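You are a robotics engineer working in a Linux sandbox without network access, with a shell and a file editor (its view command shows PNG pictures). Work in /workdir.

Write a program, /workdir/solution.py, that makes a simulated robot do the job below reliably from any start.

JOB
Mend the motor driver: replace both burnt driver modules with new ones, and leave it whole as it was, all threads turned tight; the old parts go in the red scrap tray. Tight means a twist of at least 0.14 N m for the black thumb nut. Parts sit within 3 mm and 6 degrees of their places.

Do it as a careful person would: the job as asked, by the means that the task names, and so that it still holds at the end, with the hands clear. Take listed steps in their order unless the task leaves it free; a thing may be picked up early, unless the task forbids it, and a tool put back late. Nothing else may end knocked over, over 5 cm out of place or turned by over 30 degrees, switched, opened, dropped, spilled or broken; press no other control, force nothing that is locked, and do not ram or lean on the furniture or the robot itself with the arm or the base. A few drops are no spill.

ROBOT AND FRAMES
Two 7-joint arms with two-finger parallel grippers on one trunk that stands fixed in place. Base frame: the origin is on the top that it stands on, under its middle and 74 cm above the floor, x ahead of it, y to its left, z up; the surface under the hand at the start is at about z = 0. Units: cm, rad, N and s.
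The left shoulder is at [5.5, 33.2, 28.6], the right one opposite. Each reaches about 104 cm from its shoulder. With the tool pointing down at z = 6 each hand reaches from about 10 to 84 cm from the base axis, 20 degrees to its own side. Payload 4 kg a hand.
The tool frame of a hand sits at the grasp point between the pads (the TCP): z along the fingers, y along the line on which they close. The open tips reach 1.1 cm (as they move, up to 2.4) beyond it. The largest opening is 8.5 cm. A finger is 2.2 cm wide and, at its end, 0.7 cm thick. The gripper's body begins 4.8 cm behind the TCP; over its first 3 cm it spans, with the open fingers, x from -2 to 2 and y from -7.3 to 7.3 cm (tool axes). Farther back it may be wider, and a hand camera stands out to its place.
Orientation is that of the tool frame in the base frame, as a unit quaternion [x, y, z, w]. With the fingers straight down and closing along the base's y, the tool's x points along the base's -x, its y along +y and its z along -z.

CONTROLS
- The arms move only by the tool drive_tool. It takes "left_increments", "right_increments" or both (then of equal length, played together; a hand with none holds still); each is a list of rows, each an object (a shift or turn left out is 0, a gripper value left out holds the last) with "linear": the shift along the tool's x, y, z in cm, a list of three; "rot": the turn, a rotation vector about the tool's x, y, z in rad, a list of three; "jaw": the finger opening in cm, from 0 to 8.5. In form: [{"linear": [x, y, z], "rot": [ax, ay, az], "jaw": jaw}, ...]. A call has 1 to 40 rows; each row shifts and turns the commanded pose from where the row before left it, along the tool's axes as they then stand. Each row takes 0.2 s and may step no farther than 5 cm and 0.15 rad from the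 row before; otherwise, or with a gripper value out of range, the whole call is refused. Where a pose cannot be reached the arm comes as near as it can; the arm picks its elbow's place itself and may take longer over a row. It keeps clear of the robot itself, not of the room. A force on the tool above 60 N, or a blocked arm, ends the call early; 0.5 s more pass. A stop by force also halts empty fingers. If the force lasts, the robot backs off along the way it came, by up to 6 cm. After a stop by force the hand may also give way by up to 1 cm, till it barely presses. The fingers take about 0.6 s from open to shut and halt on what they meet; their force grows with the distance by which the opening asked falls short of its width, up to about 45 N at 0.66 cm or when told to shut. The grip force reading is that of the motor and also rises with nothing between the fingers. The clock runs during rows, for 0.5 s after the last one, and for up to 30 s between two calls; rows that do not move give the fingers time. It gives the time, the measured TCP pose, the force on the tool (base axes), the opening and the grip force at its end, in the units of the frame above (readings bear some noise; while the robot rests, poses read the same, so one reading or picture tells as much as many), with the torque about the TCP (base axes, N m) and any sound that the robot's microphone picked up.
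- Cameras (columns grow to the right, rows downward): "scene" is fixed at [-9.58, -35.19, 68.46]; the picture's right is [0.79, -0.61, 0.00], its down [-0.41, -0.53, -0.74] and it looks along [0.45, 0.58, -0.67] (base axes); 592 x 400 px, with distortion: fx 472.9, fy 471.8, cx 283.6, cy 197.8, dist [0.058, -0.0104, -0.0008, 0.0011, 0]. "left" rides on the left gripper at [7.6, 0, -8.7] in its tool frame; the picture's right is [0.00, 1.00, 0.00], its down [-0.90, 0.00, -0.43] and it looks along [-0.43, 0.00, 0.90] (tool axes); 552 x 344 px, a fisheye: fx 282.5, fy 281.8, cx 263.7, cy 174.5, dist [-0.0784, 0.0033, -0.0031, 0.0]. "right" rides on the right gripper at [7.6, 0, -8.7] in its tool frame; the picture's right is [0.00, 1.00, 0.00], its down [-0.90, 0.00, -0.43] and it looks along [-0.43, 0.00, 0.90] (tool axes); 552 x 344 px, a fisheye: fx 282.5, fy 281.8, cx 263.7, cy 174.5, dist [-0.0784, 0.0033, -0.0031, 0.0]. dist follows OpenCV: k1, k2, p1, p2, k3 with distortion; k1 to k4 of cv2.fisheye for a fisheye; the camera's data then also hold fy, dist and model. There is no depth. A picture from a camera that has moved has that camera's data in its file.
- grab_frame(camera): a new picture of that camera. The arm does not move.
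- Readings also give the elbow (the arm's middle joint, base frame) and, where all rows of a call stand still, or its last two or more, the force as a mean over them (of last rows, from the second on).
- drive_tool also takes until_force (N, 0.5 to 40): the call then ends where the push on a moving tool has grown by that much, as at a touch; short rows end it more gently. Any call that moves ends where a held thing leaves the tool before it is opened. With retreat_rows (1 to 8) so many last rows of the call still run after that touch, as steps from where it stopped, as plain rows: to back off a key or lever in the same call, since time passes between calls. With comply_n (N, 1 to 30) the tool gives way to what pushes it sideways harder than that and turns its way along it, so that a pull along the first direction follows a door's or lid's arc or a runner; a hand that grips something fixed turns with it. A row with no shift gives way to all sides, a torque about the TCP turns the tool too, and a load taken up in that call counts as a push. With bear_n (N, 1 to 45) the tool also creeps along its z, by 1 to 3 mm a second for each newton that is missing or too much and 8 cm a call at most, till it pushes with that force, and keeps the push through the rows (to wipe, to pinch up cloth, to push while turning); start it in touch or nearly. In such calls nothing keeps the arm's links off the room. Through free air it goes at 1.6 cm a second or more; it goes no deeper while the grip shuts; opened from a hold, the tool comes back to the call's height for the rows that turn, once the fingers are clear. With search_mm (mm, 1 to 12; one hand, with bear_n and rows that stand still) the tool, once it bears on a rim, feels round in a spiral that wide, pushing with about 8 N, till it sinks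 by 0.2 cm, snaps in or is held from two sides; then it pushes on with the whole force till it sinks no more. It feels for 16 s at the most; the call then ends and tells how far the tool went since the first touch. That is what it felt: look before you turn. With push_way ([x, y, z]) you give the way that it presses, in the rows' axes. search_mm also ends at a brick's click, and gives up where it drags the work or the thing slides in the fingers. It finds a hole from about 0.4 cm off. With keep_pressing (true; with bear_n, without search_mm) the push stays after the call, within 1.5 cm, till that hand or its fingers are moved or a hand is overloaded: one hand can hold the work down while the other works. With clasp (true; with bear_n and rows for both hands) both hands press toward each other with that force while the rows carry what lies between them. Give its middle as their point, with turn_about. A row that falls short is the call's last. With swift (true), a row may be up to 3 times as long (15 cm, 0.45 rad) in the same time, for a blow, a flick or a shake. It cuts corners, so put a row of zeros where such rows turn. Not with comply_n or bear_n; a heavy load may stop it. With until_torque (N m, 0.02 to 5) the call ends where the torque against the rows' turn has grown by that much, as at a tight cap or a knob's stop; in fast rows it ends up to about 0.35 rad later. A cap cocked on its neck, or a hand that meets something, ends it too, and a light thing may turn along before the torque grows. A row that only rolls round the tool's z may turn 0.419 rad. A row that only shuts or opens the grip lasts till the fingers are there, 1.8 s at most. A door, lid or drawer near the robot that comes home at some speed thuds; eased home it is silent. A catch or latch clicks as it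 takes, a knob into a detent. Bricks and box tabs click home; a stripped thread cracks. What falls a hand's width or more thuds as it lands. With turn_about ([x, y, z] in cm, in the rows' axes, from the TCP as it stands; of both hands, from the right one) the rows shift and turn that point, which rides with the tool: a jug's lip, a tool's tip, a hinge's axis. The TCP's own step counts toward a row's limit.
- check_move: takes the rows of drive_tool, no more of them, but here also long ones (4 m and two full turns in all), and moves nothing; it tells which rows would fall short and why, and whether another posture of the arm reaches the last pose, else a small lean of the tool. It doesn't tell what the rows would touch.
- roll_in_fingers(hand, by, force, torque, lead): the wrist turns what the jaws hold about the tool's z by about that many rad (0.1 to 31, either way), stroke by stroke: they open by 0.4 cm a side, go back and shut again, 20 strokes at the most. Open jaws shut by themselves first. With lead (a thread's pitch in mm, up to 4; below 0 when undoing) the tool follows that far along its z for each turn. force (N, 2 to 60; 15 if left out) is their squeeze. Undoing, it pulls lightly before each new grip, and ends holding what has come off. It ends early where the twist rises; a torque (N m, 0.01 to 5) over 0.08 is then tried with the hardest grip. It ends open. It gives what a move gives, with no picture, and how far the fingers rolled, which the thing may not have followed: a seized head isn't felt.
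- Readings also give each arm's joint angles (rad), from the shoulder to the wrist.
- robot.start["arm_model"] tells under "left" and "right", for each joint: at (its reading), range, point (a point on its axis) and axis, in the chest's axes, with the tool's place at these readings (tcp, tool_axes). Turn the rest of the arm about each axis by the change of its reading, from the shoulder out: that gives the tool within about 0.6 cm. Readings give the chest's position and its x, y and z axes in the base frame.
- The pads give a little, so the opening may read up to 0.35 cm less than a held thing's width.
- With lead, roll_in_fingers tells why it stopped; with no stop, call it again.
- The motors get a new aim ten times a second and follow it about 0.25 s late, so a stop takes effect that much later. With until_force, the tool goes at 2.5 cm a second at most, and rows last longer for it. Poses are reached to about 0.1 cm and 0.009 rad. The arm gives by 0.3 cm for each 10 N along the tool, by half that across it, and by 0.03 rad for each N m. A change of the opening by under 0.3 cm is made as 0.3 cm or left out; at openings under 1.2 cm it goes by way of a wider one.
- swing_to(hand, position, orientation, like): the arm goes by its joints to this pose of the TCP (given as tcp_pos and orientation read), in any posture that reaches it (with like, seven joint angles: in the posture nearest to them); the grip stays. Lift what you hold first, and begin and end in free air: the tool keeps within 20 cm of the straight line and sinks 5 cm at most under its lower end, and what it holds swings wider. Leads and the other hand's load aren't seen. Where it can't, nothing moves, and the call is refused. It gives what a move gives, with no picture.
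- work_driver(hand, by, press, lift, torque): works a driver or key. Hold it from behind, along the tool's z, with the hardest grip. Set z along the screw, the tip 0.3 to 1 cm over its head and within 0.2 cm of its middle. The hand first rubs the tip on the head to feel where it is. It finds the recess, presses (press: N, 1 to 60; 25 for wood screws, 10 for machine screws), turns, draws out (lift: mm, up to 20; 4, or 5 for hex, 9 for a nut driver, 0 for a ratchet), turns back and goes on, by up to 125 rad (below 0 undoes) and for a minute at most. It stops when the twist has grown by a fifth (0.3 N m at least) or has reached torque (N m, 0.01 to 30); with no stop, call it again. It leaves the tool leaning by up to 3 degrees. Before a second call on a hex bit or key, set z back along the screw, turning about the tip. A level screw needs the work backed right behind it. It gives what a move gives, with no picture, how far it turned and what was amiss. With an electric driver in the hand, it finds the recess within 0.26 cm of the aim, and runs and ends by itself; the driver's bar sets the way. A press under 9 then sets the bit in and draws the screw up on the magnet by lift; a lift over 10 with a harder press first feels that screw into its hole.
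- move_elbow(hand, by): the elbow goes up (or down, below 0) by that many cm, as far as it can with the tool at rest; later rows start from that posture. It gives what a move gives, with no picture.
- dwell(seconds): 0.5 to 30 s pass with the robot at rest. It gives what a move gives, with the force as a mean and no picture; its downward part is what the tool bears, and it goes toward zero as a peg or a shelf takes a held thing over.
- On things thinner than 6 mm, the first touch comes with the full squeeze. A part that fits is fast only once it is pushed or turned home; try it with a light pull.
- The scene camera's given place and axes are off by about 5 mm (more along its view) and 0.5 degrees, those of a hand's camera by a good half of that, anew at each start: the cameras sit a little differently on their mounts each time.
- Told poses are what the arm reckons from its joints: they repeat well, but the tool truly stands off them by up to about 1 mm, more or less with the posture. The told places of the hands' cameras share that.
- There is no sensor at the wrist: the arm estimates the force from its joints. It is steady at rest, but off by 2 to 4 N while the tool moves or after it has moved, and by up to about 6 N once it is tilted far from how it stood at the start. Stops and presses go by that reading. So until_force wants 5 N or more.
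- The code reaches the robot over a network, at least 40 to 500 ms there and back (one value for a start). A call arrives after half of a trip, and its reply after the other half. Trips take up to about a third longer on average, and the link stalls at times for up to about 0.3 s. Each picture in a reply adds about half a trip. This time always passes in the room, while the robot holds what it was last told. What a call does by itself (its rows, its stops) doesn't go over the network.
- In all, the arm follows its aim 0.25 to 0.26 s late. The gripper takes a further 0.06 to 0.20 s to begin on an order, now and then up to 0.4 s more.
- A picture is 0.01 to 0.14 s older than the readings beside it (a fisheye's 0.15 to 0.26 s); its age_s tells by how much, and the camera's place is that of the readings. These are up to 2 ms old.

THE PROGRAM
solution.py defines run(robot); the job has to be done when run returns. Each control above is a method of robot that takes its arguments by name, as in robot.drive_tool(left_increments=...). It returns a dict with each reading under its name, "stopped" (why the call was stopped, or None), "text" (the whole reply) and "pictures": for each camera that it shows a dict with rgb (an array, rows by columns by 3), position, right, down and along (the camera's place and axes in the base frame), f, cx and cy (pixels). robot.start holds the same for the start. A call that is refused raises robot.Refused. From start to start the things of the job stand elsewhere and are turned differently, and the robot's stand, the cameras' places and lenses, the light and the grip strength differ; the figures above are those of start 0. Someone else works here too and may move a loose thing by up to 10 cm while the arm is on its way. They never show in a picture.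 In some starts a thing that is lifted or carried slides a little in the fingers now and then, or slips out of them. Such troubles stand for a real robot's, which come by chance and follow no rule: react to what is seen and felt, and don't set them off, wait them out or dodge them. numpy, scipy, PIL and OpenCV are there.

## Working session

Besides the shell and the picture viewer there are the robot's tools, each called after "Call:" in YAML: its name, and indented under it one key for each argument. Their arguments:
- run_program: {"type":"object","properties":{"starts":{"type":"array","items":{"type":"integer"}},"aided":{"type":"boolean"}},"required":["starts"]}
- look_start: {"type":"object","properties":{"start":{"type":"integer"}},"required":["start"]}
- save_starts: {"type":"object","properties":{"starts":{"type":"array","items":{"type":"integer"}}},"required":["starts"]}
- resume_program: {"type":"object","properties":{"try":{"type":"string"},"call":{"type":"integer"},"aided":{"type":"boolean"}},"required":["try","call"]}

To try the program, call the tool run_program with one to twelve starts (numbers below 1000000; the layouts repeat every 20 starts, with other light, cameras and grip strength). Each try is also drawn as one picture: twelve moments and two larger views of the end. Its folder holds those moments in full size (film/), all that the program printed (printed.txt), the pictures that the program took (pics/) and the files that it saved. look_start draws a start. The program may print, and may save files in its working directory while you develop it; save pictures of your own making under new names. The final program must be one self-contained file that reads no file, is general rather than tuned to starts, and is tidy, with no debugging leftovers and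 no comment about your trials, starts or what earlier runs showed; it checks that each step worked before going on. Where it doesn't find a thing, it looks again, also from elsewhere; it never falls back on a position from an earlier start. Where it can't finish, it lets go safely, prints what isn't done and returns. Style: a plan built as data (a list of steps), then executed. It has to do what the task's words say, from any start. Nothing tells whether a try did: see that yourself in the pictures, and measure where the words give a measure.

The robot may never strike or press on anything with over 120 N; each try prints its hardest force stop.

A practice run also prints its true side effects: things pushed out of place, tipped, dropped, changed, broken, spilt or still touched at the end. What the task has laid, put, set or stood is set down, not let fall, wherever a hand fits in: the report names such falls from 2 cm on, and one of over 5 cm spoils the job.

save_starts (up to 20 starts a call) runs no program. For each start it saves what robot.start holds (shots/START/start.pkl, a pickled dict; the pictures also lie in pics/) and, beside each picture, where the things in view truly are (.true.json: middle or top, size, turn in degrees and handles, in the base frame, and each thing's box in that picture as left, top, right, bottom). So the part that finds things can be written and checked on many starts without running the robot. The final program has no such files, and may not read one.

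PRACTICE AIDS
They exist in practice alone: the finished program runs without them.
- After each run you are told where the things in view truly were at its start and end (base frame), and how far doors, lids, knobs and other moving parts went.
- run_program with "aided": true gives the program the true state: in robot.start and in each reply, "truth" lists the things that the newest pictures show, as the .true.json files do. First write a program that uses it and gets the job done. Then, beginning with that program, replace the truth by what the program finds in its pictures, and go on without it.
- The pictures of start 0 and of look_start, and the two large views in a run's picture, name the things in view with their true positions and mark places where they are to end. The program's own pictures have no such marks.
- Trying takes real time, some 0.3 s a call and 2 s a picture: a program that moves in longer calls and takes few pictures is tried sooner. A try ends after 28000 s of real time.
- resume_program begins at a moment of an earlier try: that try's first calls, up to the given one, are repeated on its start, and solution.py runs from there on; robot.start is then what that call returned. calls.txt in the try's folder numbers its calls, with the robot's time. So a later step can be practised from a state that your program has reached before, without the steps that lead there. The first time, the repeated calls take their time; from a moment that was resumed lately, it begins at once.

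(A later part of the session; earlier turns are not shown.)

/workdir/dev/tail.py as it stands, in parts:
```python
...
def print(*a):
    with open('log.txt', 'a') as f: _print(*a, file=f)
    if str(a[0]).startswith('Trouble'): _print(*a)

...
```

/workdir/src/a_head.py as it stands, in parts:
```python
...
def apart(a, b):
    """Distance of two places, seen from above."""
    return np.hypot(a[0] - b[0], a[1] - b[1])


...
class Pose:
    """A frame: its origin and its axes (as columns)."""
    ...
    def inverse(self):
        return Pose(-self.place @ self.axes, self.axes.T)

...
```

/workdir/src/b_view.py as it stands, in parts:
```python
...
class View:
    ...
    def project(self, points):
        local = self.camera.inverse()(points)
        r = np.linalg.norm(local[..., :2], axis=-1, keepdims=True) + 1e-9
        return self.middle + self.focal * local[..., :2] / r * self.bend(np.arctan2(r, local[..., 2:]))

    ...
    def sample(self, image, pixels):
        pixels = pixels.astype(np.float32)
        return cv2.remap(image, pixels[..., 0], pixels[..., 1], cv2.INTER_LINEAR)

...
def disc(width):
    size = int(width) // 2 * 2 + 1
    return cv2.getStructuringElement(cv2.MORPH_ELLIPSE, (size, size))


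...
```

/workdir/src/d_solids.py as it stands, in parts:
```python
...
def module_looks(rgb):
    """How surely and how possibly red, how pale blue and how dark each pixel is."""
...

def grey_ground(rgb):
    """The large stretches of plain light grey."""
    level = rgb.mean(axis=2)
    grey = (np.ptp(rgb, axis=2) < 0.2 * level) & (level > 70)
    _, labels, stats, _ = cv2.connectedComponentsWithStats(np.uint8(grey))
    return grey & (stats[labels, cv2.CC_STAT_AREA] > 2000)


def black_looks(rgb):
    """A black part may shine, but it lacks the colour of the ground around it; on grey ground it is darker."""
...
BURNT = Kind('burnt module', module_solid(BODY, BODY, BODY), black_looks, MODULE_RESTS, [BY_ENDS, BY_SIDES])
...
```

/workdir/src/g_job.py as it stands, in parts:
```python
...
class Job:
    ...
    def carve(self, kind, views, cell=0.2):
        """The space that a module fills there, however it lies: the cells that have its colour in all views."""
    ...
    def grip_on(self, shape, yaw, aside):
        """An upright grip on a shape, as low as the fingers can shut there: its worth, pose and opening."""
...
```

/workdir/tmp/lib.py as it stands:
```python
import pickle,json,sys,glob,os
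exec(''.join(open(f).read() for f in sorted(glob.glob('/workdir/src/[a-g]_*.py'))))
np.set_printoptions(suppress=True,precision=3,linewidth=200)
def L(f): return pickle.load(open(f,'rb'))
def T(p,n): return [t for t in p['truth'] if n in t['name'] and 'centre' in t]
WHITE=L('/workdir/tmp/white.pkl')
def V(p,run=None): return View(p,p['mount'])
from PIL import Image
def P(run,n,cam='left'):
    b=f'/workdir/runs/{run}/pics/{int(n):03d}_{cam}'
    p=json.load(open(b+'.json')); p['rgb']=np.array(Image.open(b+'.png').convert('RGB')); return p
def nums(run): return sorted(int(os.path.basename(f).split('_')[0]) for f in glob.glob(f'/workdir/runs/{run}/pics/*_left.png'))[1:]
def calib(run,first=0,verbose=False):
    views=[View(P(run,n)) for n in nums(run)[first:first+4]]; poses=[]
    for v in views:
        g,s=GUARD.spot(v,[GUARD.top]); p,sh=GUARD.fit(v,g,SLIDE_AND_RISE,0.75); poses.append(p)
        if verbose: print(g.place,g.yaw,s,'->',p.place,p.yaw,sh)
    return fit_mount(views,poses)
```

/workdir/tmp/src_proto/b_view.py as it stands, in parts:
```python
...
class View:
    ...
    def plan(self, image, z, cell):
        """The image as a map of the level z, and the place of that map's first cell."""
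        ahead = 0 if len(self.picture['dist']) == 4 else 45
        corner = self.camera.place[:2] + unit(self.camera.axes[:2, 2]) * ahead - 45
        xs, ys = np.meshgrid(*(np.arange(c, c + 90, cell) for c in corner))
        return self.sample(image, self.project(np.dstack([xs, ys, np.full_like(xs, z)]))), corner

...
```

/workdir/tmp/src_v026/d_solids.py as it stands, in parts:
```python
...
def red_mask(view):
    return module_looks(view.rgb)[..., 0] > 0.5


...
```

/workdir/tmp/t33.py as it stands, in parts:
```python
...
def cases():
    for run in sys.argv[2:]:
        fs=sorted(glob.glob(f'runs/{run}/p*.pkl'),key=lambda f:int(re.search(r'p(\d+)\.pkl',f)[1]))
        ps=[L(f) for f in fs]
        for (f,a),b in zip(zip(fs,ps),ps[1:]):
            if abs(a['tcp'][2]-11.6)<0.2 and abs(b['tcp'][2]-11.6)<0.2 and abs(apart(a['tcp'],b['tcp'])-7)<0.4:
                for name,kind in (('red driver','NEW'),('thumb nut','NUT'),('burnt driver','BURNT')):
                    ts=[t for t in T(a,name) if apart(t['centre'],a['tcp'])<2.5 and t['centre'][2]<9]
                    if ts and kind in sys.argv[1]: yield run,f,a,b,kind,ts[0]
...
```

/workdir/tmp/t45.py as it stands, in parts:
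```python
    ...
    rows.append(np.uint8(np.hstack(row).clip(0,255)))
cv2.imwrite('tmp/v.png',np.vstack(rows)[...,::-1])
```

```bash
cd /workdir && cat > tmp/t53.py <<'EOF'
exec(open('tmp/lib.py').read())
def job_at(run,step):
    st=L(f'runs/{run}/state{step}.pkl'); job=Job.__new__(Job)
    unpack = lambda v: Pose(*v[1:]) if isinstance(v, tuple) and len(v) == 3 and isinstance(v[0], str) else {k: unpack(x) for k, x in v.items()} if isinstance(v, dict) else v
    vars(job).update(unpack(st['job'])); return job
if __name__=='__main__':
    print({k:v for k,v in vars(job_at('029_start0',9)).items()})
    job=job_at('031_start26',9); job.pulled=[1.5]; print(job.burnt)
    ps=[L(f'runs/031_start26/p{n}.pkl') for n in (185,187,190)]; job.site=Pose(*ps[0]['site'])
    t0=time.time(); sh=job.carve(BURNT,[V(p) for p in ps]); print([(job.site.inverse()(s.mean(0)),len(s)*.008) for s in sh],time.time()-t0)
    w,g,o=max((job.grip_on(sh[0], yaw, aside) for yaw in range(90, 270, 15) for aside in np.linspace(-1, 1, 7)), key=lambda plan: plan[0])
    print(w,job.site.inverse()(g.place),g.yaw,o,time.time()-t0)
EOF
python3 tmp/t53.py
```

```text
{'site': <__main__.Pose object at 0x7f301f3b5090>, 'board': <__main__.Pose object at 0x7f301f3b6350>, 'tray': None, 'scrap': array([0., 0., 0.]), 'plates': {'fan guard': <__main__.Pose object at 0x7f30398c42b0>, 'fan block': <__main__.Pose object at 0x7f301ff6afd0>, 'heat sink': <__main__.Pose object at 0x7f3039b672f0>}, 'nuts': {-1: array([40.446, 31.948,  1.9  ]), 1: array([36.333, 31.916,  1.9  ])}, 'burnt': [1.5, -4.5], 'sound': [4.5, -1.5], 'pulled': [], 'others': [array([40.446, 31.948,  1.9  ])], 'hint': None}
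[1.5, -4.5]
[(array([-3.041,  3.585,  3.41 ]), 12.056000000000001), (array([0.348, 1.235, 3.425]), 3.2), (array([-2.592,  7.773,  2.606]), 3.064), (array([-2.67 ,  1.172,  4.157]), 2.32)] 1.4563112258911133
0.4108942050258798 [-3.558  3.148  4.45 ] 29.999999999789992 4.549202827153274 1.5559377670288086
```

Call:
resume_program:
  try: "029_start0"
  call: 138
  aided: true

```text
start 0: the program ran to its end; ended at 2408 s after 610 calls; force stops 3, the hardest at 60 N; side effects: none; picture: runs/033_start0/film.png
truly, at the start (base frame, cm): heat sink middle [33.5, 17.0, 4.5], turned -90.0 degrees; fan block middle [33.5, 17.0, 6.0], turned -90.0 degrees; yellow fan guard middle [33.5, 17.0, 7.1], turned -90.0 degrees; red driver module middle [28.7, -0.7, 1.8], turned 178.0 degrees; red driver module middle [25.3, -12.8, 0.8], turned 86.0 degrees; black thumb nut middle [33.5, 24.8, 8.2], turned -90.0 degrees; black thumb nut middle [33.5, 9.2, 8.2], turned -90.0 degrees; red scrap tray top [37.0, -1.5, 1.4], turned -90.0 degrees; red scrap tray middle [37.0, -1.5, 2.1], turned -90.0 degrees; driver leaflet middle [59.4, 12.9, 13.3], turned -90.0 degrees; repair fixture board middle [33.5, 19.0, 1.0], turned -90.0 degrees; driver chassis middle [33.5, 17.0, 4.6], turned -90.0 degrees; yellow cloth middle [32.7, -25.8, 2.3], its own corners [[42.0, -24.8, 0.1], [38.1, -31.1, 0.1], [27.2, -29.9, 0.1], [29.7, -16.2, 1.0]], 22% lying open
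truly, at the end (base frame, cm): heat sink middle [42.9, 19.0, 4.0], turned -90.0 degrees; fan block middle [42.9, 19.0, 2.5], turned -90.0 degrees; yellow fan guard middle [42.8, 19.0, 1.5], turned -90.0 degrees; red driver module middle [33.5, 21.5, 2.8], turned -90.0 degrees; red driver module middle [28.7, -0.7, 1.8], turned 178.0 degrees; red driver module middle [33.5, 15.5, 2.8], turned -90.0 degrees; red driver module middle [25.3, -12.8, 0.8], turned 86.0 degrees; black thumb nut middle [36.3, 32.0, 1.9], turned 110.0 degrees; black thumb nut middle [40.4, 32.0, 1.9], turned 135.0 degrees; burnt driver module middle [39.5, 6.3, 1.8], turned 131.0 degrees; burnt driver module middle [33.5, 12.5, 2.8], turned -90.0 degrees; red scrap tray top [37.0, -1.5, 1.4], turned -90.0 degrees; servo box middle [23.5, -51.0, 1.7], turned -87.0 degrees; repair fixture board middle [33.5, 19.0, 1.0], turned -90.0 degrees; driver chassis middle [33.5, 17.0, 4.6], turned -90.0 degrees; driver leaflet middle [59.4, 12.9, 13.3], turned -90.0 degrees
truly, parts that move: brown carton left top flap turns from 90 (shut) to 0 (open) degrees: 0 at the start, 0 to 0 on the way, 0 at the end; brown carton front top flap turns from 90 (shut) to 0 (open) degrees: 0 at the start, 0 to 0 on the way, 0 at the end; brown carton left wall turns from 90 (shut) to 0 (open) degrees: 2 at the start, 2 to 2 on the way, 2 at the end
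Trouble the burnt module was not found
Trouble the burnt module is no longer where it was
Trouble the burnt module was not found
Trouble the burnt module was not found
ALL DONE
```

```bash
cd /workdir && grep -n "DROP\|TRUTH\|shapes\|salvage\|HELD\|LOST\|NOTHING\|PICKED\|Trouble\|jaw': 0\|force of\|blocked" runs/033_start0/log.txt | sed 's/array//g; s/np.float64//g' | cut -c1-260
```

```text
16:   151 r drive 1 rows {'jaw': 0.0}  -> [33.45, -5.09, 15.99] F [0.7, 1.5, -0.9] w 0.0 q7 -2.24 el [ 15. -20.  68.] t 472.3   
39:DROP 0
42:TRUTH [(([ 3.198, 11.694,  2.   ]), -33.0, 42), (([-0.017, -4.403,  2.8  ]), -90.0, 0)]
50:shapes [(([ 3.294, 10.391,  2.715]), 8.016), (([6.103, 2.543, 2.31 ]), 5.36)]
51:salvage 0.5116204954426683 [ 3.294 10.2    4.45 ] -1.8002641168013357e-10 3.100923424479967
57:   189 l drive 1 rows {'jaw': 0.0}  -> [36.7, 27.13, 5.5] F [0.2, 1.4, 1.0] w 0.0 q7 0.56 el [24. 20. 64.] t 554.1   
60:salvage 0.19552238805970146 [5.769 2.4   4.45 ] -1.8002641168013357e-10 6
65:   196 l drive 1 rows {'jaw': 0.0}  -> [39.15, 19.32, 4.46] F [-0.1, -0.2, 0.6] w 0.0 q7 0.30 el [24. 15. 62.] t 566.5   
68:NOTHING
93:PICKED
94:HELD 0 0 2.11
98:DROP 1
101:TRUTH [(([1.689, 1.995, 3.   ]), -165.0, 142), (([-0.017, -4.403,  2.8  ]), -90.0, 0)]
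109:shapes [(([1.524, 1.979, 3.071]), 7.064)]
110:salvage 0.19130716538718348 [1.699 1.979 5.35 ] -90.00000000009003 2.9009235099233748
115:   236 l drive 1 rows {'jaw': 0.0}  -> [35.27, 18.94, 5.81] F [0.2, 0.2, 10.3] w 1.44 q7 1.81 el [20. 16. 64.] t 667.9   
119:NOTHING
267:Trouble the burnt module was not found
275:TRUTH [(([1.389, 1.995, 3.   ]), -180.0, 126), (([ 0.083, -4.404,  2.8  ]), -90.0, 0)]
283:shapes [(([1.252, 1.962, 3.049]), 5.88)]
284:salvage 0.19874485248139745 [1.5   1.962 5.35 ] -90.00000000009003 2.5012934265625275
289:   365 l drive 1 rows {'jaw': 0.0}  -> [34.96, 18.79, 5.66] F [-0.4, -0.2, 4.2] w 1.72 q7 1.82 el [20. 16. 64.] t 1089.5   stopped in row 1 (left hand): the force on the tool passed its limit at 60 N (the readings are from after the stop); the commanded po
292:HELD 1 1 1.72
295:DROP 2
298:TRUTH [(([ 0.083, -4.404,  2.8  ]), -90.0, 0)]
306:shapes []
307:NOTHING
327:PICKED
328:HELD 2 0 1.96
332:DROP 3
335:TRUTH [(([-2.52 , -8.101,  2.8  ]), -18.0, 4), (([ 0.083, -4.404,  2.8  ]), -90.0, 0)]
343:shapes [(([-2.425, -8.048,  2.877]), 3.6)]
344:salvage -0.0060583952793270834 [-2.432 -8.072  5.55 ] -15.000000000165022 3.2322790166976527
349:   414 l drive 1 rows {'jaw': 0.0}  -> [31.0, 8.81, 5.71] F [-0.7, -0.3, 4.5] w 1.32 q7 0.13 el [15. 11. 64.] t 1204.2   
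352:HELD 3 0 1.32
355:DROP 4
358:TRUTH [(([-1.719, -6.702,  2.7  ]), 6.0, 42), (([ 0.083, -4.404,  2.8  ]), -90.0, 0)]
366:shapes [(([-1.59 , -6.739,  2.848]), 5.68)]
367:salvage -0.10795678455142098 [-2.473 -7.306  5.55 ] 14.99999999980499 3.7084314656763064
372:   433 l drive 1 rows {'jaw': 0.0}  -> [31.1, 9.48, 6.0] F [-0.1, -1.7, 5.0] w 0.71 q7 -0.35 el [15. 12. 64.] t 1249.7   stopped in row 1 (left hand): the force on the tool passed its limit at 60 N (the readings are from after the stop); the commanded pose
375:HELD 4 0 0.69
378:DROP 5
381:TRUTH [(([  6.078, -10.609,   1.8  ]), 131.0, 42), (([ 0.083, -4.404,  2.8  ]), -90.0, 0)]
389:shapes []
390:NOTHING
489:Trouble the burnt module is no longer where it was
497:TRUTH [(([  6.078, -10.609,   1.8  ]), 131.0, 42), (([ 0.083, -4.404,  2.8  ]), -90.0, 0)]
505:shapes []
506:NOTHING
698:Trouble the burnt module was not found
706:TRUTH [(([  6.078, -10.609,   1.8  ]), 131.0, 42), (([ 0.083, -4.404,  2.8  ]), -90.0, 0)]
714:shapes [(([6.116, 2.471, 2.32 ]), 6.672)]
715:salvage 0.20959232613908874 [5.782 2.4   4.45 ] -1.8002641168013357e-10 6
720:   665 l drive 1 rows {'jaw': 0.0}  -> [39.18, 19.31, 4.47] F [0.1, -0.3, 0.5] w 0.0 q7 0.26 el [24. 16. 63.] t 2118.3   
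723:NOTHING
834:Trouble the burnt module was not found
839:LOST 5
```

```bash
cd /workdir && sed -n '110,119p;284,292p;367,375p' runs/033_start0/log.txt | cut -c1-330; sed -n '506,698p' runs/033_start0/log.txt | grep -v "swing\|drive" | cut -c1-170 | head -70
```

```text
salvage 0.19130716538718348 [1.699 1.979 5.35 ] -90.00000000009003 2.9009235099233748
   232 l swing   -> [35.1, 18.88, 11.63] F [-0.2, -1.7, -0.2] w 8.48 q7 1.65 el [15. 18. 67.] t 661.3   
   233 l drive 1 rows {'jaw': 2.9009235099233748}  -> [35.1, 18.85, 11.63] F [-0.1, -1.6, -0.2] w 2.88 q7 1.65 el [15. 18. 67.] t 663.0   
   234 l drive 2 rows   -> [35.08, 18.9, 7.91] F [0.2, 0.1, 1.4] w 2.88 q7 1.75 el [18. 16. 65.] t 664.3   
   235 l drive 6 rows  {'until_force': 8} -> [35.09, 18.91, 5.34] F [-0.1, -0.2, 1.4] w 2.88 q7 1.82 el [21. 15. 64.] t 666.4   
   236 l drive 1 rows {'jaw': 0.0}  -> [35.27, 18.94, 5.81] F [0.2, 0.2, 10.3] w 1.44 q7 1.81 el [20. 16. 64.] t 667.9   
   237 l drive 6 rows  {'until_force': 10} -> [35.24, 18.9, 5.92] F [0.4, -0.9, 0.2] w 1.32 q7 1.80 el [20. 16. 64.] t 669.1   stopped in row 2 (left hand): the force on the tool passed its limit at 60 N (the readings are from after the stop); the commanded pose is now the measured one
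   238 l drive 1 rows {'jaw': 2.9009235099233748}  -> [35.15, 18.9, 5.93] F [0.4, -0.8, -0.1] w 2.88 q7 1.80 el [20. 16. 64.] t 670.3   
   239 l drive 3 rows   -> [35.23, 18.94, 13.03] F [0.6, -1.4, -0.5] w 2.88 q7 1.60 el [14. 19. 67.] t 671.8   
NOTHING
salvage 0.19874485248139745 [1.5   1.962 5.35 ] -90.00000000009003 2.5012934265625275
   361 l swing   -> [34.94, 18.91, 11.62] F [0.0, -1.2, -0.8] w 8.53 q7 1.64 el [15. 18. 67.] t 1083.3   
   362 l drive 1 rows {'jaw': 2.5012934265625275}  -> [34.95, 18.87, 11.61] F [-0.1, -0.7, -0.2] w 2.48 q7 1.64 el [15. 18. 67.] t 1084.9   
   363 l drive 2 rows   -> [34.84, 18.86, 8.0] F [-1.1, 0.1, 0.3] w 2.48 q7 1.74 el [18. 16. 65.] t 1086.2   
   364 l drive 6 rows  {'until_force': 8} -> [34.94, 18.84, 5.34] F [-0.3, 0.1, 0.3] w 2.48 q7 1.83 el [20. 16. 64.] t 1088.3   
   365 l drive 1 rows {'jaw': 0.0}  -> [34.96, 18.79, 5.66] F [-0.4, -0.2, 4.2] w 1.72 q7 1.82 el [20. 16. 64.] t 1089.5   stopped in row 1 (left hand): the force on the tool passed its limit at 60 N (the readings are from after the stop); the commanded pose is now the measured one
   366 l drive 6 rows  {'until_force': 10} -> [34.96, 18.84, 8.44] F [0.0, -0.3, -0.8] w 1.72 q7 1.72 el [18. 17. 66.] t 1091.5   
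   367 l drive 2 rows   -> [34.88, 18.85, 12.81] F [0.8, 0.0, -0.3] w 1.72 q7 1.60 el [14. 19. 67.] t 1092.8   
HELD 1 1 1.72
salvage -0.10795678455142098 [-2.473 -7.306  5.55 ] 14.99999999980499 3.7084314656763064
   429 l swing   -> [30.94, 9.6, 11.52] F [-0.4, -0.3, 0.4] w 8.53 q7 -0.49 el [11. 15. 66.] t 1243.0   
   430 l drive 1 rows {'jaw': 3.7084314656763064}  -> [30.94, 9.59, 11.53] F [-0.4, -0.2, 0.4] w 3.68 q7 -0.49 el [11. 15. 66.] t 1244.8   
   431 l drive 2 rows   -> [30.94, 9.66, 7.97] F [-1.0, -1.2, 0.3] w 3.68 q7 -0.40 el [13. 13. 65.] t 1246.1   
   432 l drive 6 rows  {'until_force': 8} -> [30.9, 9.62, 5.49] F [-0.8, 0.4, 1.2] w 3.68 q7 -0.34 el [15. 11. 64.] t 1248.2   
   433 l drive 1 rows {'jaw': 0.0}  -> [31.1, 9.48, 6.0] F [-0.1, -1.7, 5.0] w 0.71 q7 -0.35 el [15. 12. 64.] t 1249.7   stopped in row 1 (left hand): the force on the tool passed its limit at 60 N (the readings are from after the stop); the commanded pose is now the measured one
   434 l drive 6 rows  {'until_force': 10} -> [31.01, 9.58, 8.98] F [-0.7, -1.0, -1.8] w 0.69 q7 -0.43 el [13. 14. 65.] t 1251.8   
   435 l drive 2 rows   -> [31.02, 9.62, 12.93] F [-0.2, -0.7, -0.5] w 0.69 q7 -0.54 el [11. 16. 67.] t 1253.1   
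HELD 4 0 0.69
NOTHING
   533 picture left
   536 picture left
   538 picture left
burnt module [39.505 15.516  5.305] [39.611 15.369  5.716] -38.848880818252916 83.999999999916 4.658620487555427 1.318667504746065
burnt module [40.605 17.66   7.541] [40.637 17.354  7.567] -177.91159032769124 83.999999999916 6.5091240510559585 1.5171971093348553
burnt module [39.473 17.971  5.24 ] [38.964 17.964  4.217] -102.0103957941128 41.999999999958014 3.2132065061606907 1.505863871341424
   540 picture left
burnt module [39.548 15.536  5.372] [38.982 15.658  4.199] -78.5488158352061 41.99999999995799 3.1958527613907104 1.4939048491834686
burnt module [40.592 15.603  7.529] [40.189 15.704  6.718] -77.6134414588847 41.999999999958014 5.714264401386991 1.679356273757781
burnt module [37.965 15.433  2.154] [37.67  15.569  1.569] -155.12267639867244 83.999999999916 0.510932532089281 1.13514824982686
burnt module [39.432 15.559  5.413] [39.515 15.001  5.871] 33.14152107024185 41.999999999958014 4.867386282231109 1.2390998580170238
burnt module [39.956 16.678  6.608] [40.069 16.191  7.17 ] -177.28157310115682 83.999999999916 6.112287810830727 1.2191211325678621
burnt module [38.748 16.893  3.905] [38.684 16.884  3.908] 162.24531592723235 83.999999999916 2.8499999999999996 1.613054849877815
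   543 picture left
   547 picture left
   549 picture left
burnt module [ 28.935 -17.109   1.509] [ 28.884 -17.213   1.058] -66.42150557944716 83.999999999916 0.0 0.552529307377268
burnt module [ 28.691 -17.12    1.6  ] [ 28.854 -17.22    1.058] -67.40847840486569 83.999999999916 0.0 0.548489397011713
burnt module [ 29.24  -17.101   1.6  ] [ 28.939 -17.19    1.058] -64.96621287341465 83.999999999916 0.0 0.560444125740371
   551 picture left
burnt module [ 29.24  -17.101   1.6  ] [ 28.968 -16.858   0.524] -167.84618222981697 83.99999999991601 -0.534065194659981 1.4954459739260542
burnt module [ 28.691 -17.12    1.6  ] [ 28.599 -17.232   1.058] -74.61872964674333 83.999999999916 0.0 1.3628086293329775
   556 picture left
   559 picture left
   561 picture left
burnt module [39.383  5.71  -0.193] [39.782  5.751  0.981] 146.05028195150433 83.999999999916 -0.0764492966227871 0.4049698100823685
burnt module [39.858  5.525  2.506] [39.414  5.532  1.64 ] 5.577423576316866 83.999999999916 0.581914347947385 0.407648332618382
burnt module [39.514  4.842  1.6  ] [39.452  5.529  1.729] 4.424350132466554 83.999999999916 0.6713834561114256 0.4168140760830095
   563 picture left
burnt module [39.945  5.535  2.149] [39.65   5.517  2.058] 12.11971690129079 83.999999999916 1.0000000000000004 0.5487718613707928
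burnt module [39.647  5.576  1.6  ] [39.653  5.519  2.058] 12.069571679869114 83.999999999916 1.0000000000000002 0.5637757158028686
burnt module [39.913  5.931  1.6  ] [39.715  5.489  2.058] -165.8006960809311 83.999999999916 1.0 0.586731092003083
burnt module [39.903  5.396  2.326] [39.921  5.814  1.781] 26.72387144452958 83.999999999916 0.7230197988841063 0.8038931280645759
burnt module [39.859  6.468  0.894] [39.688  6.187  1.085] 3.5808531436458484 83.999999999916 0.027197865455689252 0.7177845729318786
burnt module [39.514  4.842  1.6  ] [39.557  5.467  2.058] 1.1235817007214732 83.999999999916 1.0 0.8783929172372391
   566 picture left
   568 picture left
   570 picture left
   575 picture left
   577 picture left
burnt module [38.485 21.578  3.121] [38.326 21.929  2.058] 160.71735775751878 83.999999999916 1.0 0.8502595928693837
burnt module [41.855 24.245  8.92 ] [41.619 24.254  8.471] -173.38886745800392 83.99999999991601 7.413694625660599 1.456596630213255
burnt module [39.698 19.76   6.007] [39.507 19.806  5.694] -159.70862478292892 83.999999999916 4.63678926354244 1.6325654161025296
   579 picture left
burnt module [39.47  24.169  4.948] [39.155 24.029  3.539] 178.43808783252925 83.999999999916 2.481076096864789 0.7854141745331301
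burnt module [37.952 21.416  2.148] [37.899 21.681  1.31 ] 167.55523222626866 83.999999999916 0.25223750503197273 0.7898978906456487
burnt module [38.471 24.117  1.6  ] [38.755 23.932  2.058] -175.99000614317413 83.999999999916 1.0000000000000002 0.6496617294058216
burnt module [38.271 21.886  2.606] [38.266 22.104  2.058] 165.03065368433622 83.999999999916 1.0000000000000002 1.0325193885837356
burnt module [38.015 22.478  1.6  ] [38.114 22.466  1.494] -22.759190348195467 83.999999999916 0.43610569974730384 0.8022832070123884
   583 picture left
   585 picture left
   587 picture left
burnt module [29.497 -0.729  0.51 ] [29.319 -0.77  -0.17 ] 178.92592029905725 83.999999999916 -1.2272696985274385 0.8245182292560375
burnt module [29.34   0.778  6.913] [28.941  0.7    6.394] -94.11727198099697 41.999999999958014 5.3906941517315525 1.4568851012980715
burnt module [29.939 -0.734  1.6  ] [29.697 -0.706  0.797] -7.084948715320457 83.999999999916 -0.2604785352440776 0.9495514909357945
   589 picture left
burnt module [29.866 -0.74   1.269] [29.552 -0.623  0.412] 179.44895886241716 83.999999999916 -0.6452364661261716 1.0282223504047985
burnt module [29.465 -3.391  7.033] [29.071 -3.35   6.567] -81.88235118041861 41.99999999995801 5.563545009580741 1.4711519733431098
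burnt module [29.939 -0.734  1.6  ] [29.703 -0.571  0.767] -177.22418774402814 83.999999999916 -0.29024941647955727 1.0513467081432637
burnt module [29.717 -0.461  0.868] [29.589 -0.53   0.661] -161.23635293718178 83.999999999916 -0.39642662140515417 1.2583514747066158
burnt module [27.967 -1.34   4.688] [27.762 -1.314  4.531] -96.81209585161471 41.99999999995801 3.5274906882511563 0.9958564541222591
burnt module [30.043 -1.     1.6  ] [29.832 -0.751  1.117] -166.5118246101274 83.99999999991601 0.05962773430607271 1.4747534603956416
   592 picture left
   594 picture left
burnt module [43.079 11.836  7.979] [42.764 11.744  7.66 ] -84.32021176491428 41.99999999995801 6.657037729440962 1.3178785275550415
burnt module [44.126 13.361  9.448] [43.733 13.25   9.028] -78.9194249656625 41.99999999995801 8.024500934171769 1.431574651752141
burnt module [42.162 13.845  7.862] [41.643 13.849  7.363] -105.26605318036552 41.99999999995801 6.359347938540245 1.4585738029079283
   596 picture left
burnt module [40.326 12.129  5.262] [39.616 12.448  4.454] -108.68508621081322 41.999999999957986 3.4502481424878266 1.4401487688504986
```

```bash
cd /workdir && cat > tmp/t54.py <<'EOF'
exec(open('tmp/lib.py').read())
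run='033_start0'; rows=[]
for f in sorted(glob.glob(f'runs/{run}/p*.pkl')):
    p=L(f); ts=[t for t in T(p,'burnt') if abs(t['centre'][1]-12.5)>0.3 or abs(t['centre'][0]-33.5)>0.3]
    if not ts or p['width']<8 or p['tcp'][2]>13: continue
    t=ts[0]; 
    if t['centre'][2]>2.2 or apart(t['centre'],p['tcp'])>13: continue
    v=V(p); u=v.project(np.array(t['centre'])).astype(int); r=55
    if not (r<u[0]<552-r and 25<u[1]<300): continue
    lk=black_looks(v.rgb); c=lambda im: cv2.resize(cv2.copyMakeBorder(np.float32(im),r,r,r,r,0)[u[1]:u[1]+2*r,u[0]:u[0]+2*r],None,fx=1.5,fy=1.5)
    im=np.hstack([c(v.rgb*1.2),c(np.dstack([lk[...,0],lk[...,1],lk[...,1]])*255)]).clip(0,255).astype(np.uint8); cv2.putText(im,f[-7:-4],(2,12),0,0.45,(255,255,0)); rows.append(im)
rows=rows[:28]; rows+=[rows[0]*0]*(-len(rows)%4)
cv2.imwrite('tmp/v.png',np.vstack([np.hstack(rows[i:i+4]) for i in range(0,len(rows),4)])[...,::-1])
EOF
python3 tmp/t54.py
```

```text
(no output)
```

View /workdir/tmp/v.png

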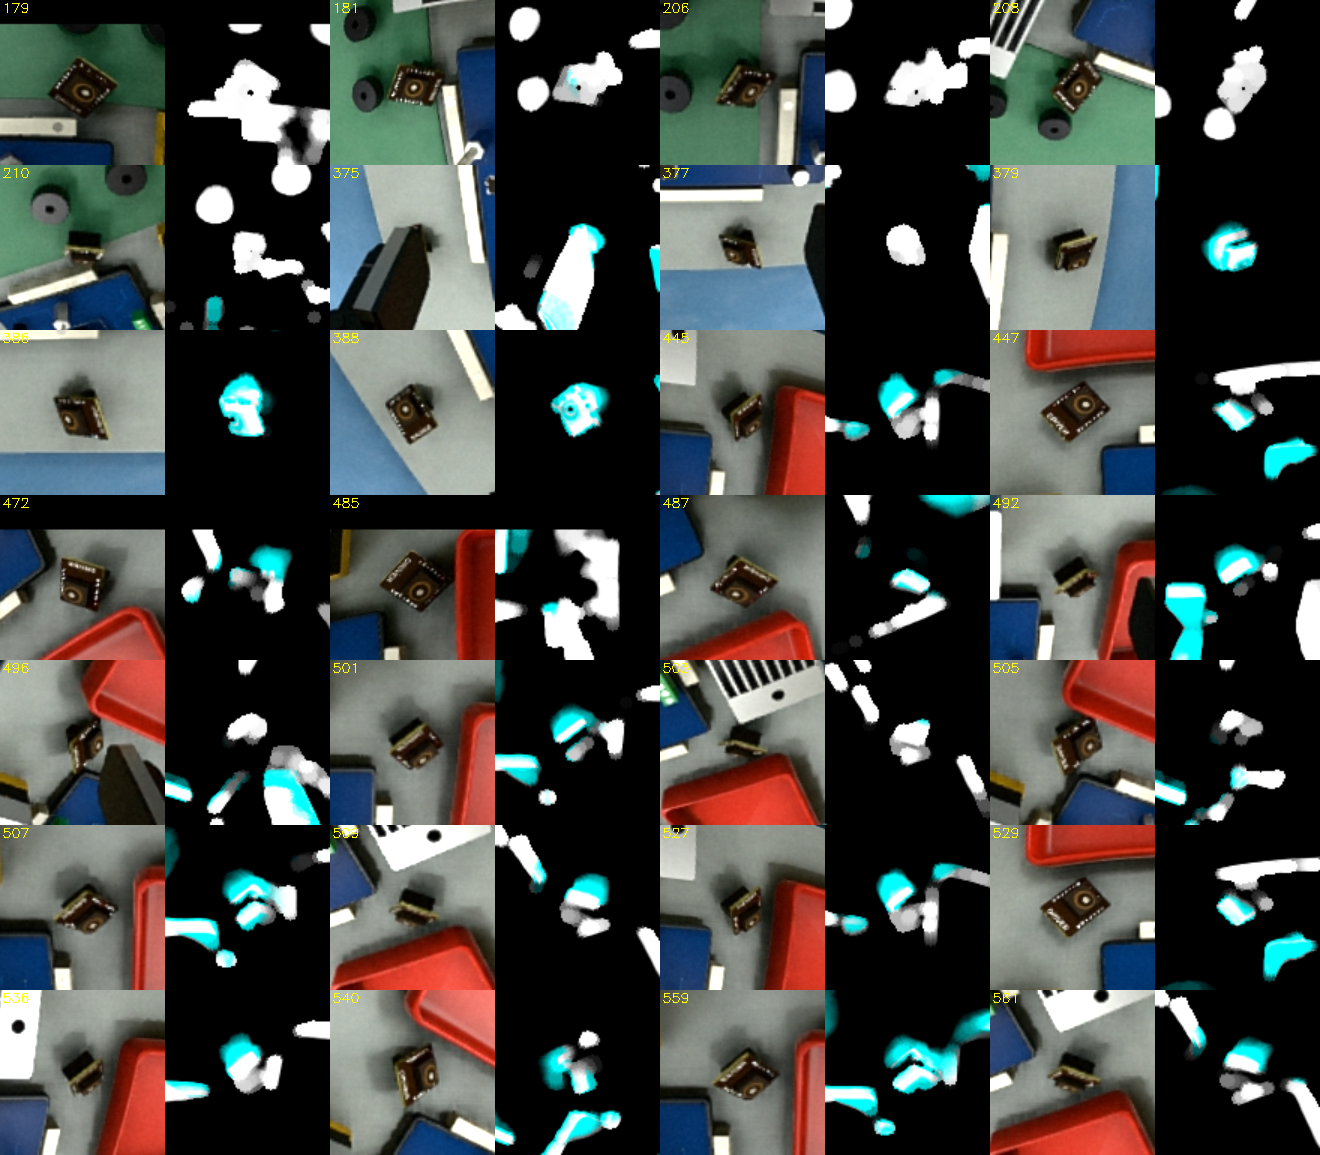

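```bash
cd /workdir && cat > tmp/t55.py <<'EOF'
exec(open('tmp/lib.py').read())
# seated burnt modules, PCB, board, shadows in the chassis view of each run
rows=[]
for d in sorted(glob.glob('runs/029*')+glob.glob('runs/031*')+glob.glob('runs/027*')):
    fs=[f for f in sorted(glob.glob(d+'/p*.pkl')) if L(f)['step'].startswith('find the burnt')]
    if not fs: continue
    p=L(fs[0]); v=V(p); site=Pose(*p['site'])
    def med(x0,x1,y0,y1,z):
        g=np.dstack([*np.meshgrid(np.linspace(x0,x1,12),np.linspace(y0,y1,12)),np.full((12,12),z)]); return np.median(v.sample(v.rgb,v.project(site(g))).reshape(-1,3),axis=0).round()
    print(d[5:],'top',med(-1.2,-0.6,0.8,2.2,3.16),'chip',med(-.3,.7,1,2,3.6),'pcb',med(1.8,3,-5,5,2),'board',med(-10,-8,-3,3,1),'gap',med(6,6.8,-3,3,1),'red',med(-1.2,-0.6,3.8,5.2,3.16))
EOF
python3 tmp/t55.py
```

```text
027_start0 top [42. 26. 11.] chip [61. 46. 25.] pcb [ 2. 31. 66.] board [153. 160. 151.] gap [47. 49. 40.] red [162.  47.  40.]
027_start1 top [40. 26. 12.] chip [63. 45. 21.] pcb [ 2. 28. 60.] board [145. 150. 142.] gap [60. 58. 46.] red [151.  53.  51.]
027_start12 top [56. 40. 30.] chip [85. 63. 42.] pcb [ 4. 38. 81.] board [161. 163. 161.] gap [91. 89. 84.] red [195.  69.  68.]
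027_start14 top [44. 28. 13.] chip [73. 51. 25.] pcb [ 2. 29. 62.] board [146. 147. 137.] gap [53. 50. 38.] red [155.  61.  58.]
027_start15 top [44. 28. 14.] chip [72. 54. 34.] pcb [ 2. 34. 73.] board [155. 160. 157.] gap [67. 67. 62.] red [166.  63.  57.]
027_start16 top [76. 60. 44.] chip [68. 48. 25.] pcb [ 2. 31. 66.] board [148. 149. 140.] gap [61. 58. 46.] red [176.  56.  53.]
027_start2 top [57. 39. 24.] chip [79. 59. 35.] pcb [ 5. 36. 71.] board [162. 164. 151.] gap [84. 84. 73.] red [180.  74.  64.]
027_start9 top [45. 26. 12.] chip [67. 42. 16.] pcb [ 2. 26. 56.] board [150. 145. 133.] gap [53. 48. 35.] red [161.  58.  48.]
029_start0 top [42. 26. 10.] chip [64. 48. 25.] pcb [ 2. 32. 67.] board [156. 163. 154.] gap [47. 50. 40.] red [164.  40.  33.]
029_start10 top [52. 31. 13.] chip [78. 50. 24.] pcb [ 3. 34. 70.] board [155. 146. 132.] gap [76. 66. 50.] red [181.  58.  39.]
029_start13 top [43. 34. 26.] chip [67. 53. 34.] pcb [ 3. 34. 73.] board [139. 150. 147.] gap [64. 69. 66.] red [160.  83.  78.]
029_start17 top [68. 48. 36.] chip [74. 50. 25.] pcb [ 3. 31. 64.] board [149. 143. 131.] gap [72. 64. 49.] red [182.  71.  61.]
029_start18 top [45. 31. 15.] chip [69. 52. 32.] pcb [ 3. 34. 74.] board [151. 162. 158.] gap [61. 63. 56.] red [165.  75.  72.]
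029_start19 top [48. 30. 20.] chip [70. 51. 33.] pcb [ 3. 35. 73.] board [161. 164. 158.] gap [62. 60. 52.] red [167.  70.  59.]
029_start3 top [54. 37. 27.] chip [70. 48. 28.] pcb [ 2. 32. 71.] board [139. 140. 136.] gap [66. 63. 56.] red [166.  65.  58.]
029_start5 top [48. 31. 19.] chip [72. 51. 32.] pcb [ 3. 30. 64.] board [143. 139. 130.] gap [78. 72. 63.] red [170.  61.  59.]
029_start6 top [39. 21. 13.] chip [59. 42. 26.] pcb [ 2. 31. 70.] board [128. 132. 132.] gap [65. 65. 62.] red [165.  51.  50.]
029_start7 top [44. 31. 19.] chip [74. 57. 35.] pcb [ 3. 32. 67.] board [148. 156. 148.] gap [64. 65. 57.] red [161.  64.  61.]
029_start8 top [36. 24. 15.] chip [60. 41. 24.] pcb [ 2. 28. 61.] board [117. 120. 116.] gap [59. 60. 56.] red [145.  51.  50.]
031_start11 top [47. 29. 17.] chip [62. 43. 25.] pcb [ 2. 31. 67.] board [148. 152. 144.] gap [53. 54. 45.] red [163.  47.  38.]
031_start22 top [42. 25. 12.] chip [68. 49. 27.] pcb [ 2. 31. 66.] board [152. 154. 146.] gap [63. 62. 54.] red [161.  41.  38.]
031_start23 top [37. 24. 13.] chip [63. 44. 23.] pcb [ 2. 27. 59.] board [120. 121. 115.] gap [57. 56. 50.] red [148.  54.  47.]
031_start25 top [59. 37. 22.] chip [89. 66. 42.] pcb [ 6. 43. 86.] board [165. 163. 153.] gap [103.  99.  89.] red [216.  79.  76.]
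031_start26 top [47. 29. 12.] chip [69. 46. 17.] pcb [ 2. 28. 55.] board [149. 139. 119.] gap [59. 50. 32.] red [167.  53.  36.]
031_start27 top [57. 41. 27.] chip [80. 61. 33.] pcb [ 4. 39. 79.] board [163. 169. 158.] gap [81. 81. 68.] red [188. 101.  92.]
031_start4 top [45. 27. 12.] chip [64. 45. 23.] pcb [ 2. 30. 64.] board [156. 155. 146.] gap [53. 50. 39.] red [174.  45.  41.]
```

```bash
cd /workdir && python3 - <<'EOF'
s=open('src/d_solids.py').read()
s=s.replace('''def grey_ground(rgb):
''','''def red_mask(rgb):
    return module_looks(rgb)[..., 0] > 0.5


def new_mask(rgb):
    """What may belong to a new module: red, and its pad and plug next to that."""
    red, _, pale, dark = cv2.split(module_looks(rgb))
    black = dark * (rgb[..., 2] < rgb[..., 0] + 12)
    return (np.maximum(pale, black) * cv2.dilate(red, disc(21)) + red) > 0.5


def burnt_mask(rgb):
    """What may belong to a burnt module: dark brown or black."""
    r, g, b = cv2.split(cv2.GaussianBlur(rgb, (0, 0), 0.8))
    brown = (r < 110) & (r - g > 0.14 * (r + 10)) & (r - g < 0.5 * (r + 10))
    black = (np.maximum(r, g) < 38) & (np.maximum(g, b) < r + 12)
    return cv2.morphologyEx(cv2.morphologyEx(np.uint8(brown | black), cv2.MORPH_CLOSE, disc(5)), cv2.MORPH_OPEN, disc(7)) > 0


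def grey_ground(rgb):
''')
open('src/d_solids.py','w').write(s)
EOF
cat > tmp/t54.py <<'EOF'
exec(open('tmp/lib.py').read())
rows=[]
for run,k in (('033_start0',14),('031_start23',4),('031_start26',5),('031_start27',5),('031_start4',4)):
  rr=[]
  for f in sorted(glob.glob(f'runs/{run}/p*.pkl')):
    p=L(f)
    if 'site' not in p or p['width']<8 or p['tcp'][2]>13: continue
    site=Pose(*p['site']); ts=[t for t in T(p,'burnt') if t.get('tilt',0)>3]
    if not ts: continue
    t=ts[0]; 
    if apart(t['centre'],p['tcp'])>11: continue
    v=V(p); u=v.project(np.array(t['centre'])).astype(int); r=55
    if not (r<u[0]<552-r and 25<u[1]<300): continue
    im=v.rgb*1.4; cv2.drawContours(im,cv2.findContours(np.uint8(burnt_mask(v.rgb)),1,1)[0],-1,(0,255,0))
    im=cv2.resize(cv2.copyMakeBorder(np.float32(im),r,r,r,r,0)[u[1]:u[1]+2*r,u[0]:u[0]+2*r],None,fx=1.6,fy=1.6).clip(0,255).astype(np.uint8); cv2.putText(im,run[9:]+' '+f[-7:-4],(2,12),0,0.45,(255,255,0)); rr.append(im)
  rows+=[rr[i] for i in np.linspace(0,len(rr)-1,min(len(rr),k)).astype(int)]
rows+=[rows[0]*0]*(-len(rows)%8)
cv2.imwrite('tmp/v.png',np.vstack([np.hstack(rows[i:i+8]) for i in range(0,len(rows),8)])[...,::-1])
EOF
python3 tmp/t54.py
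```

```text
(no output)
```

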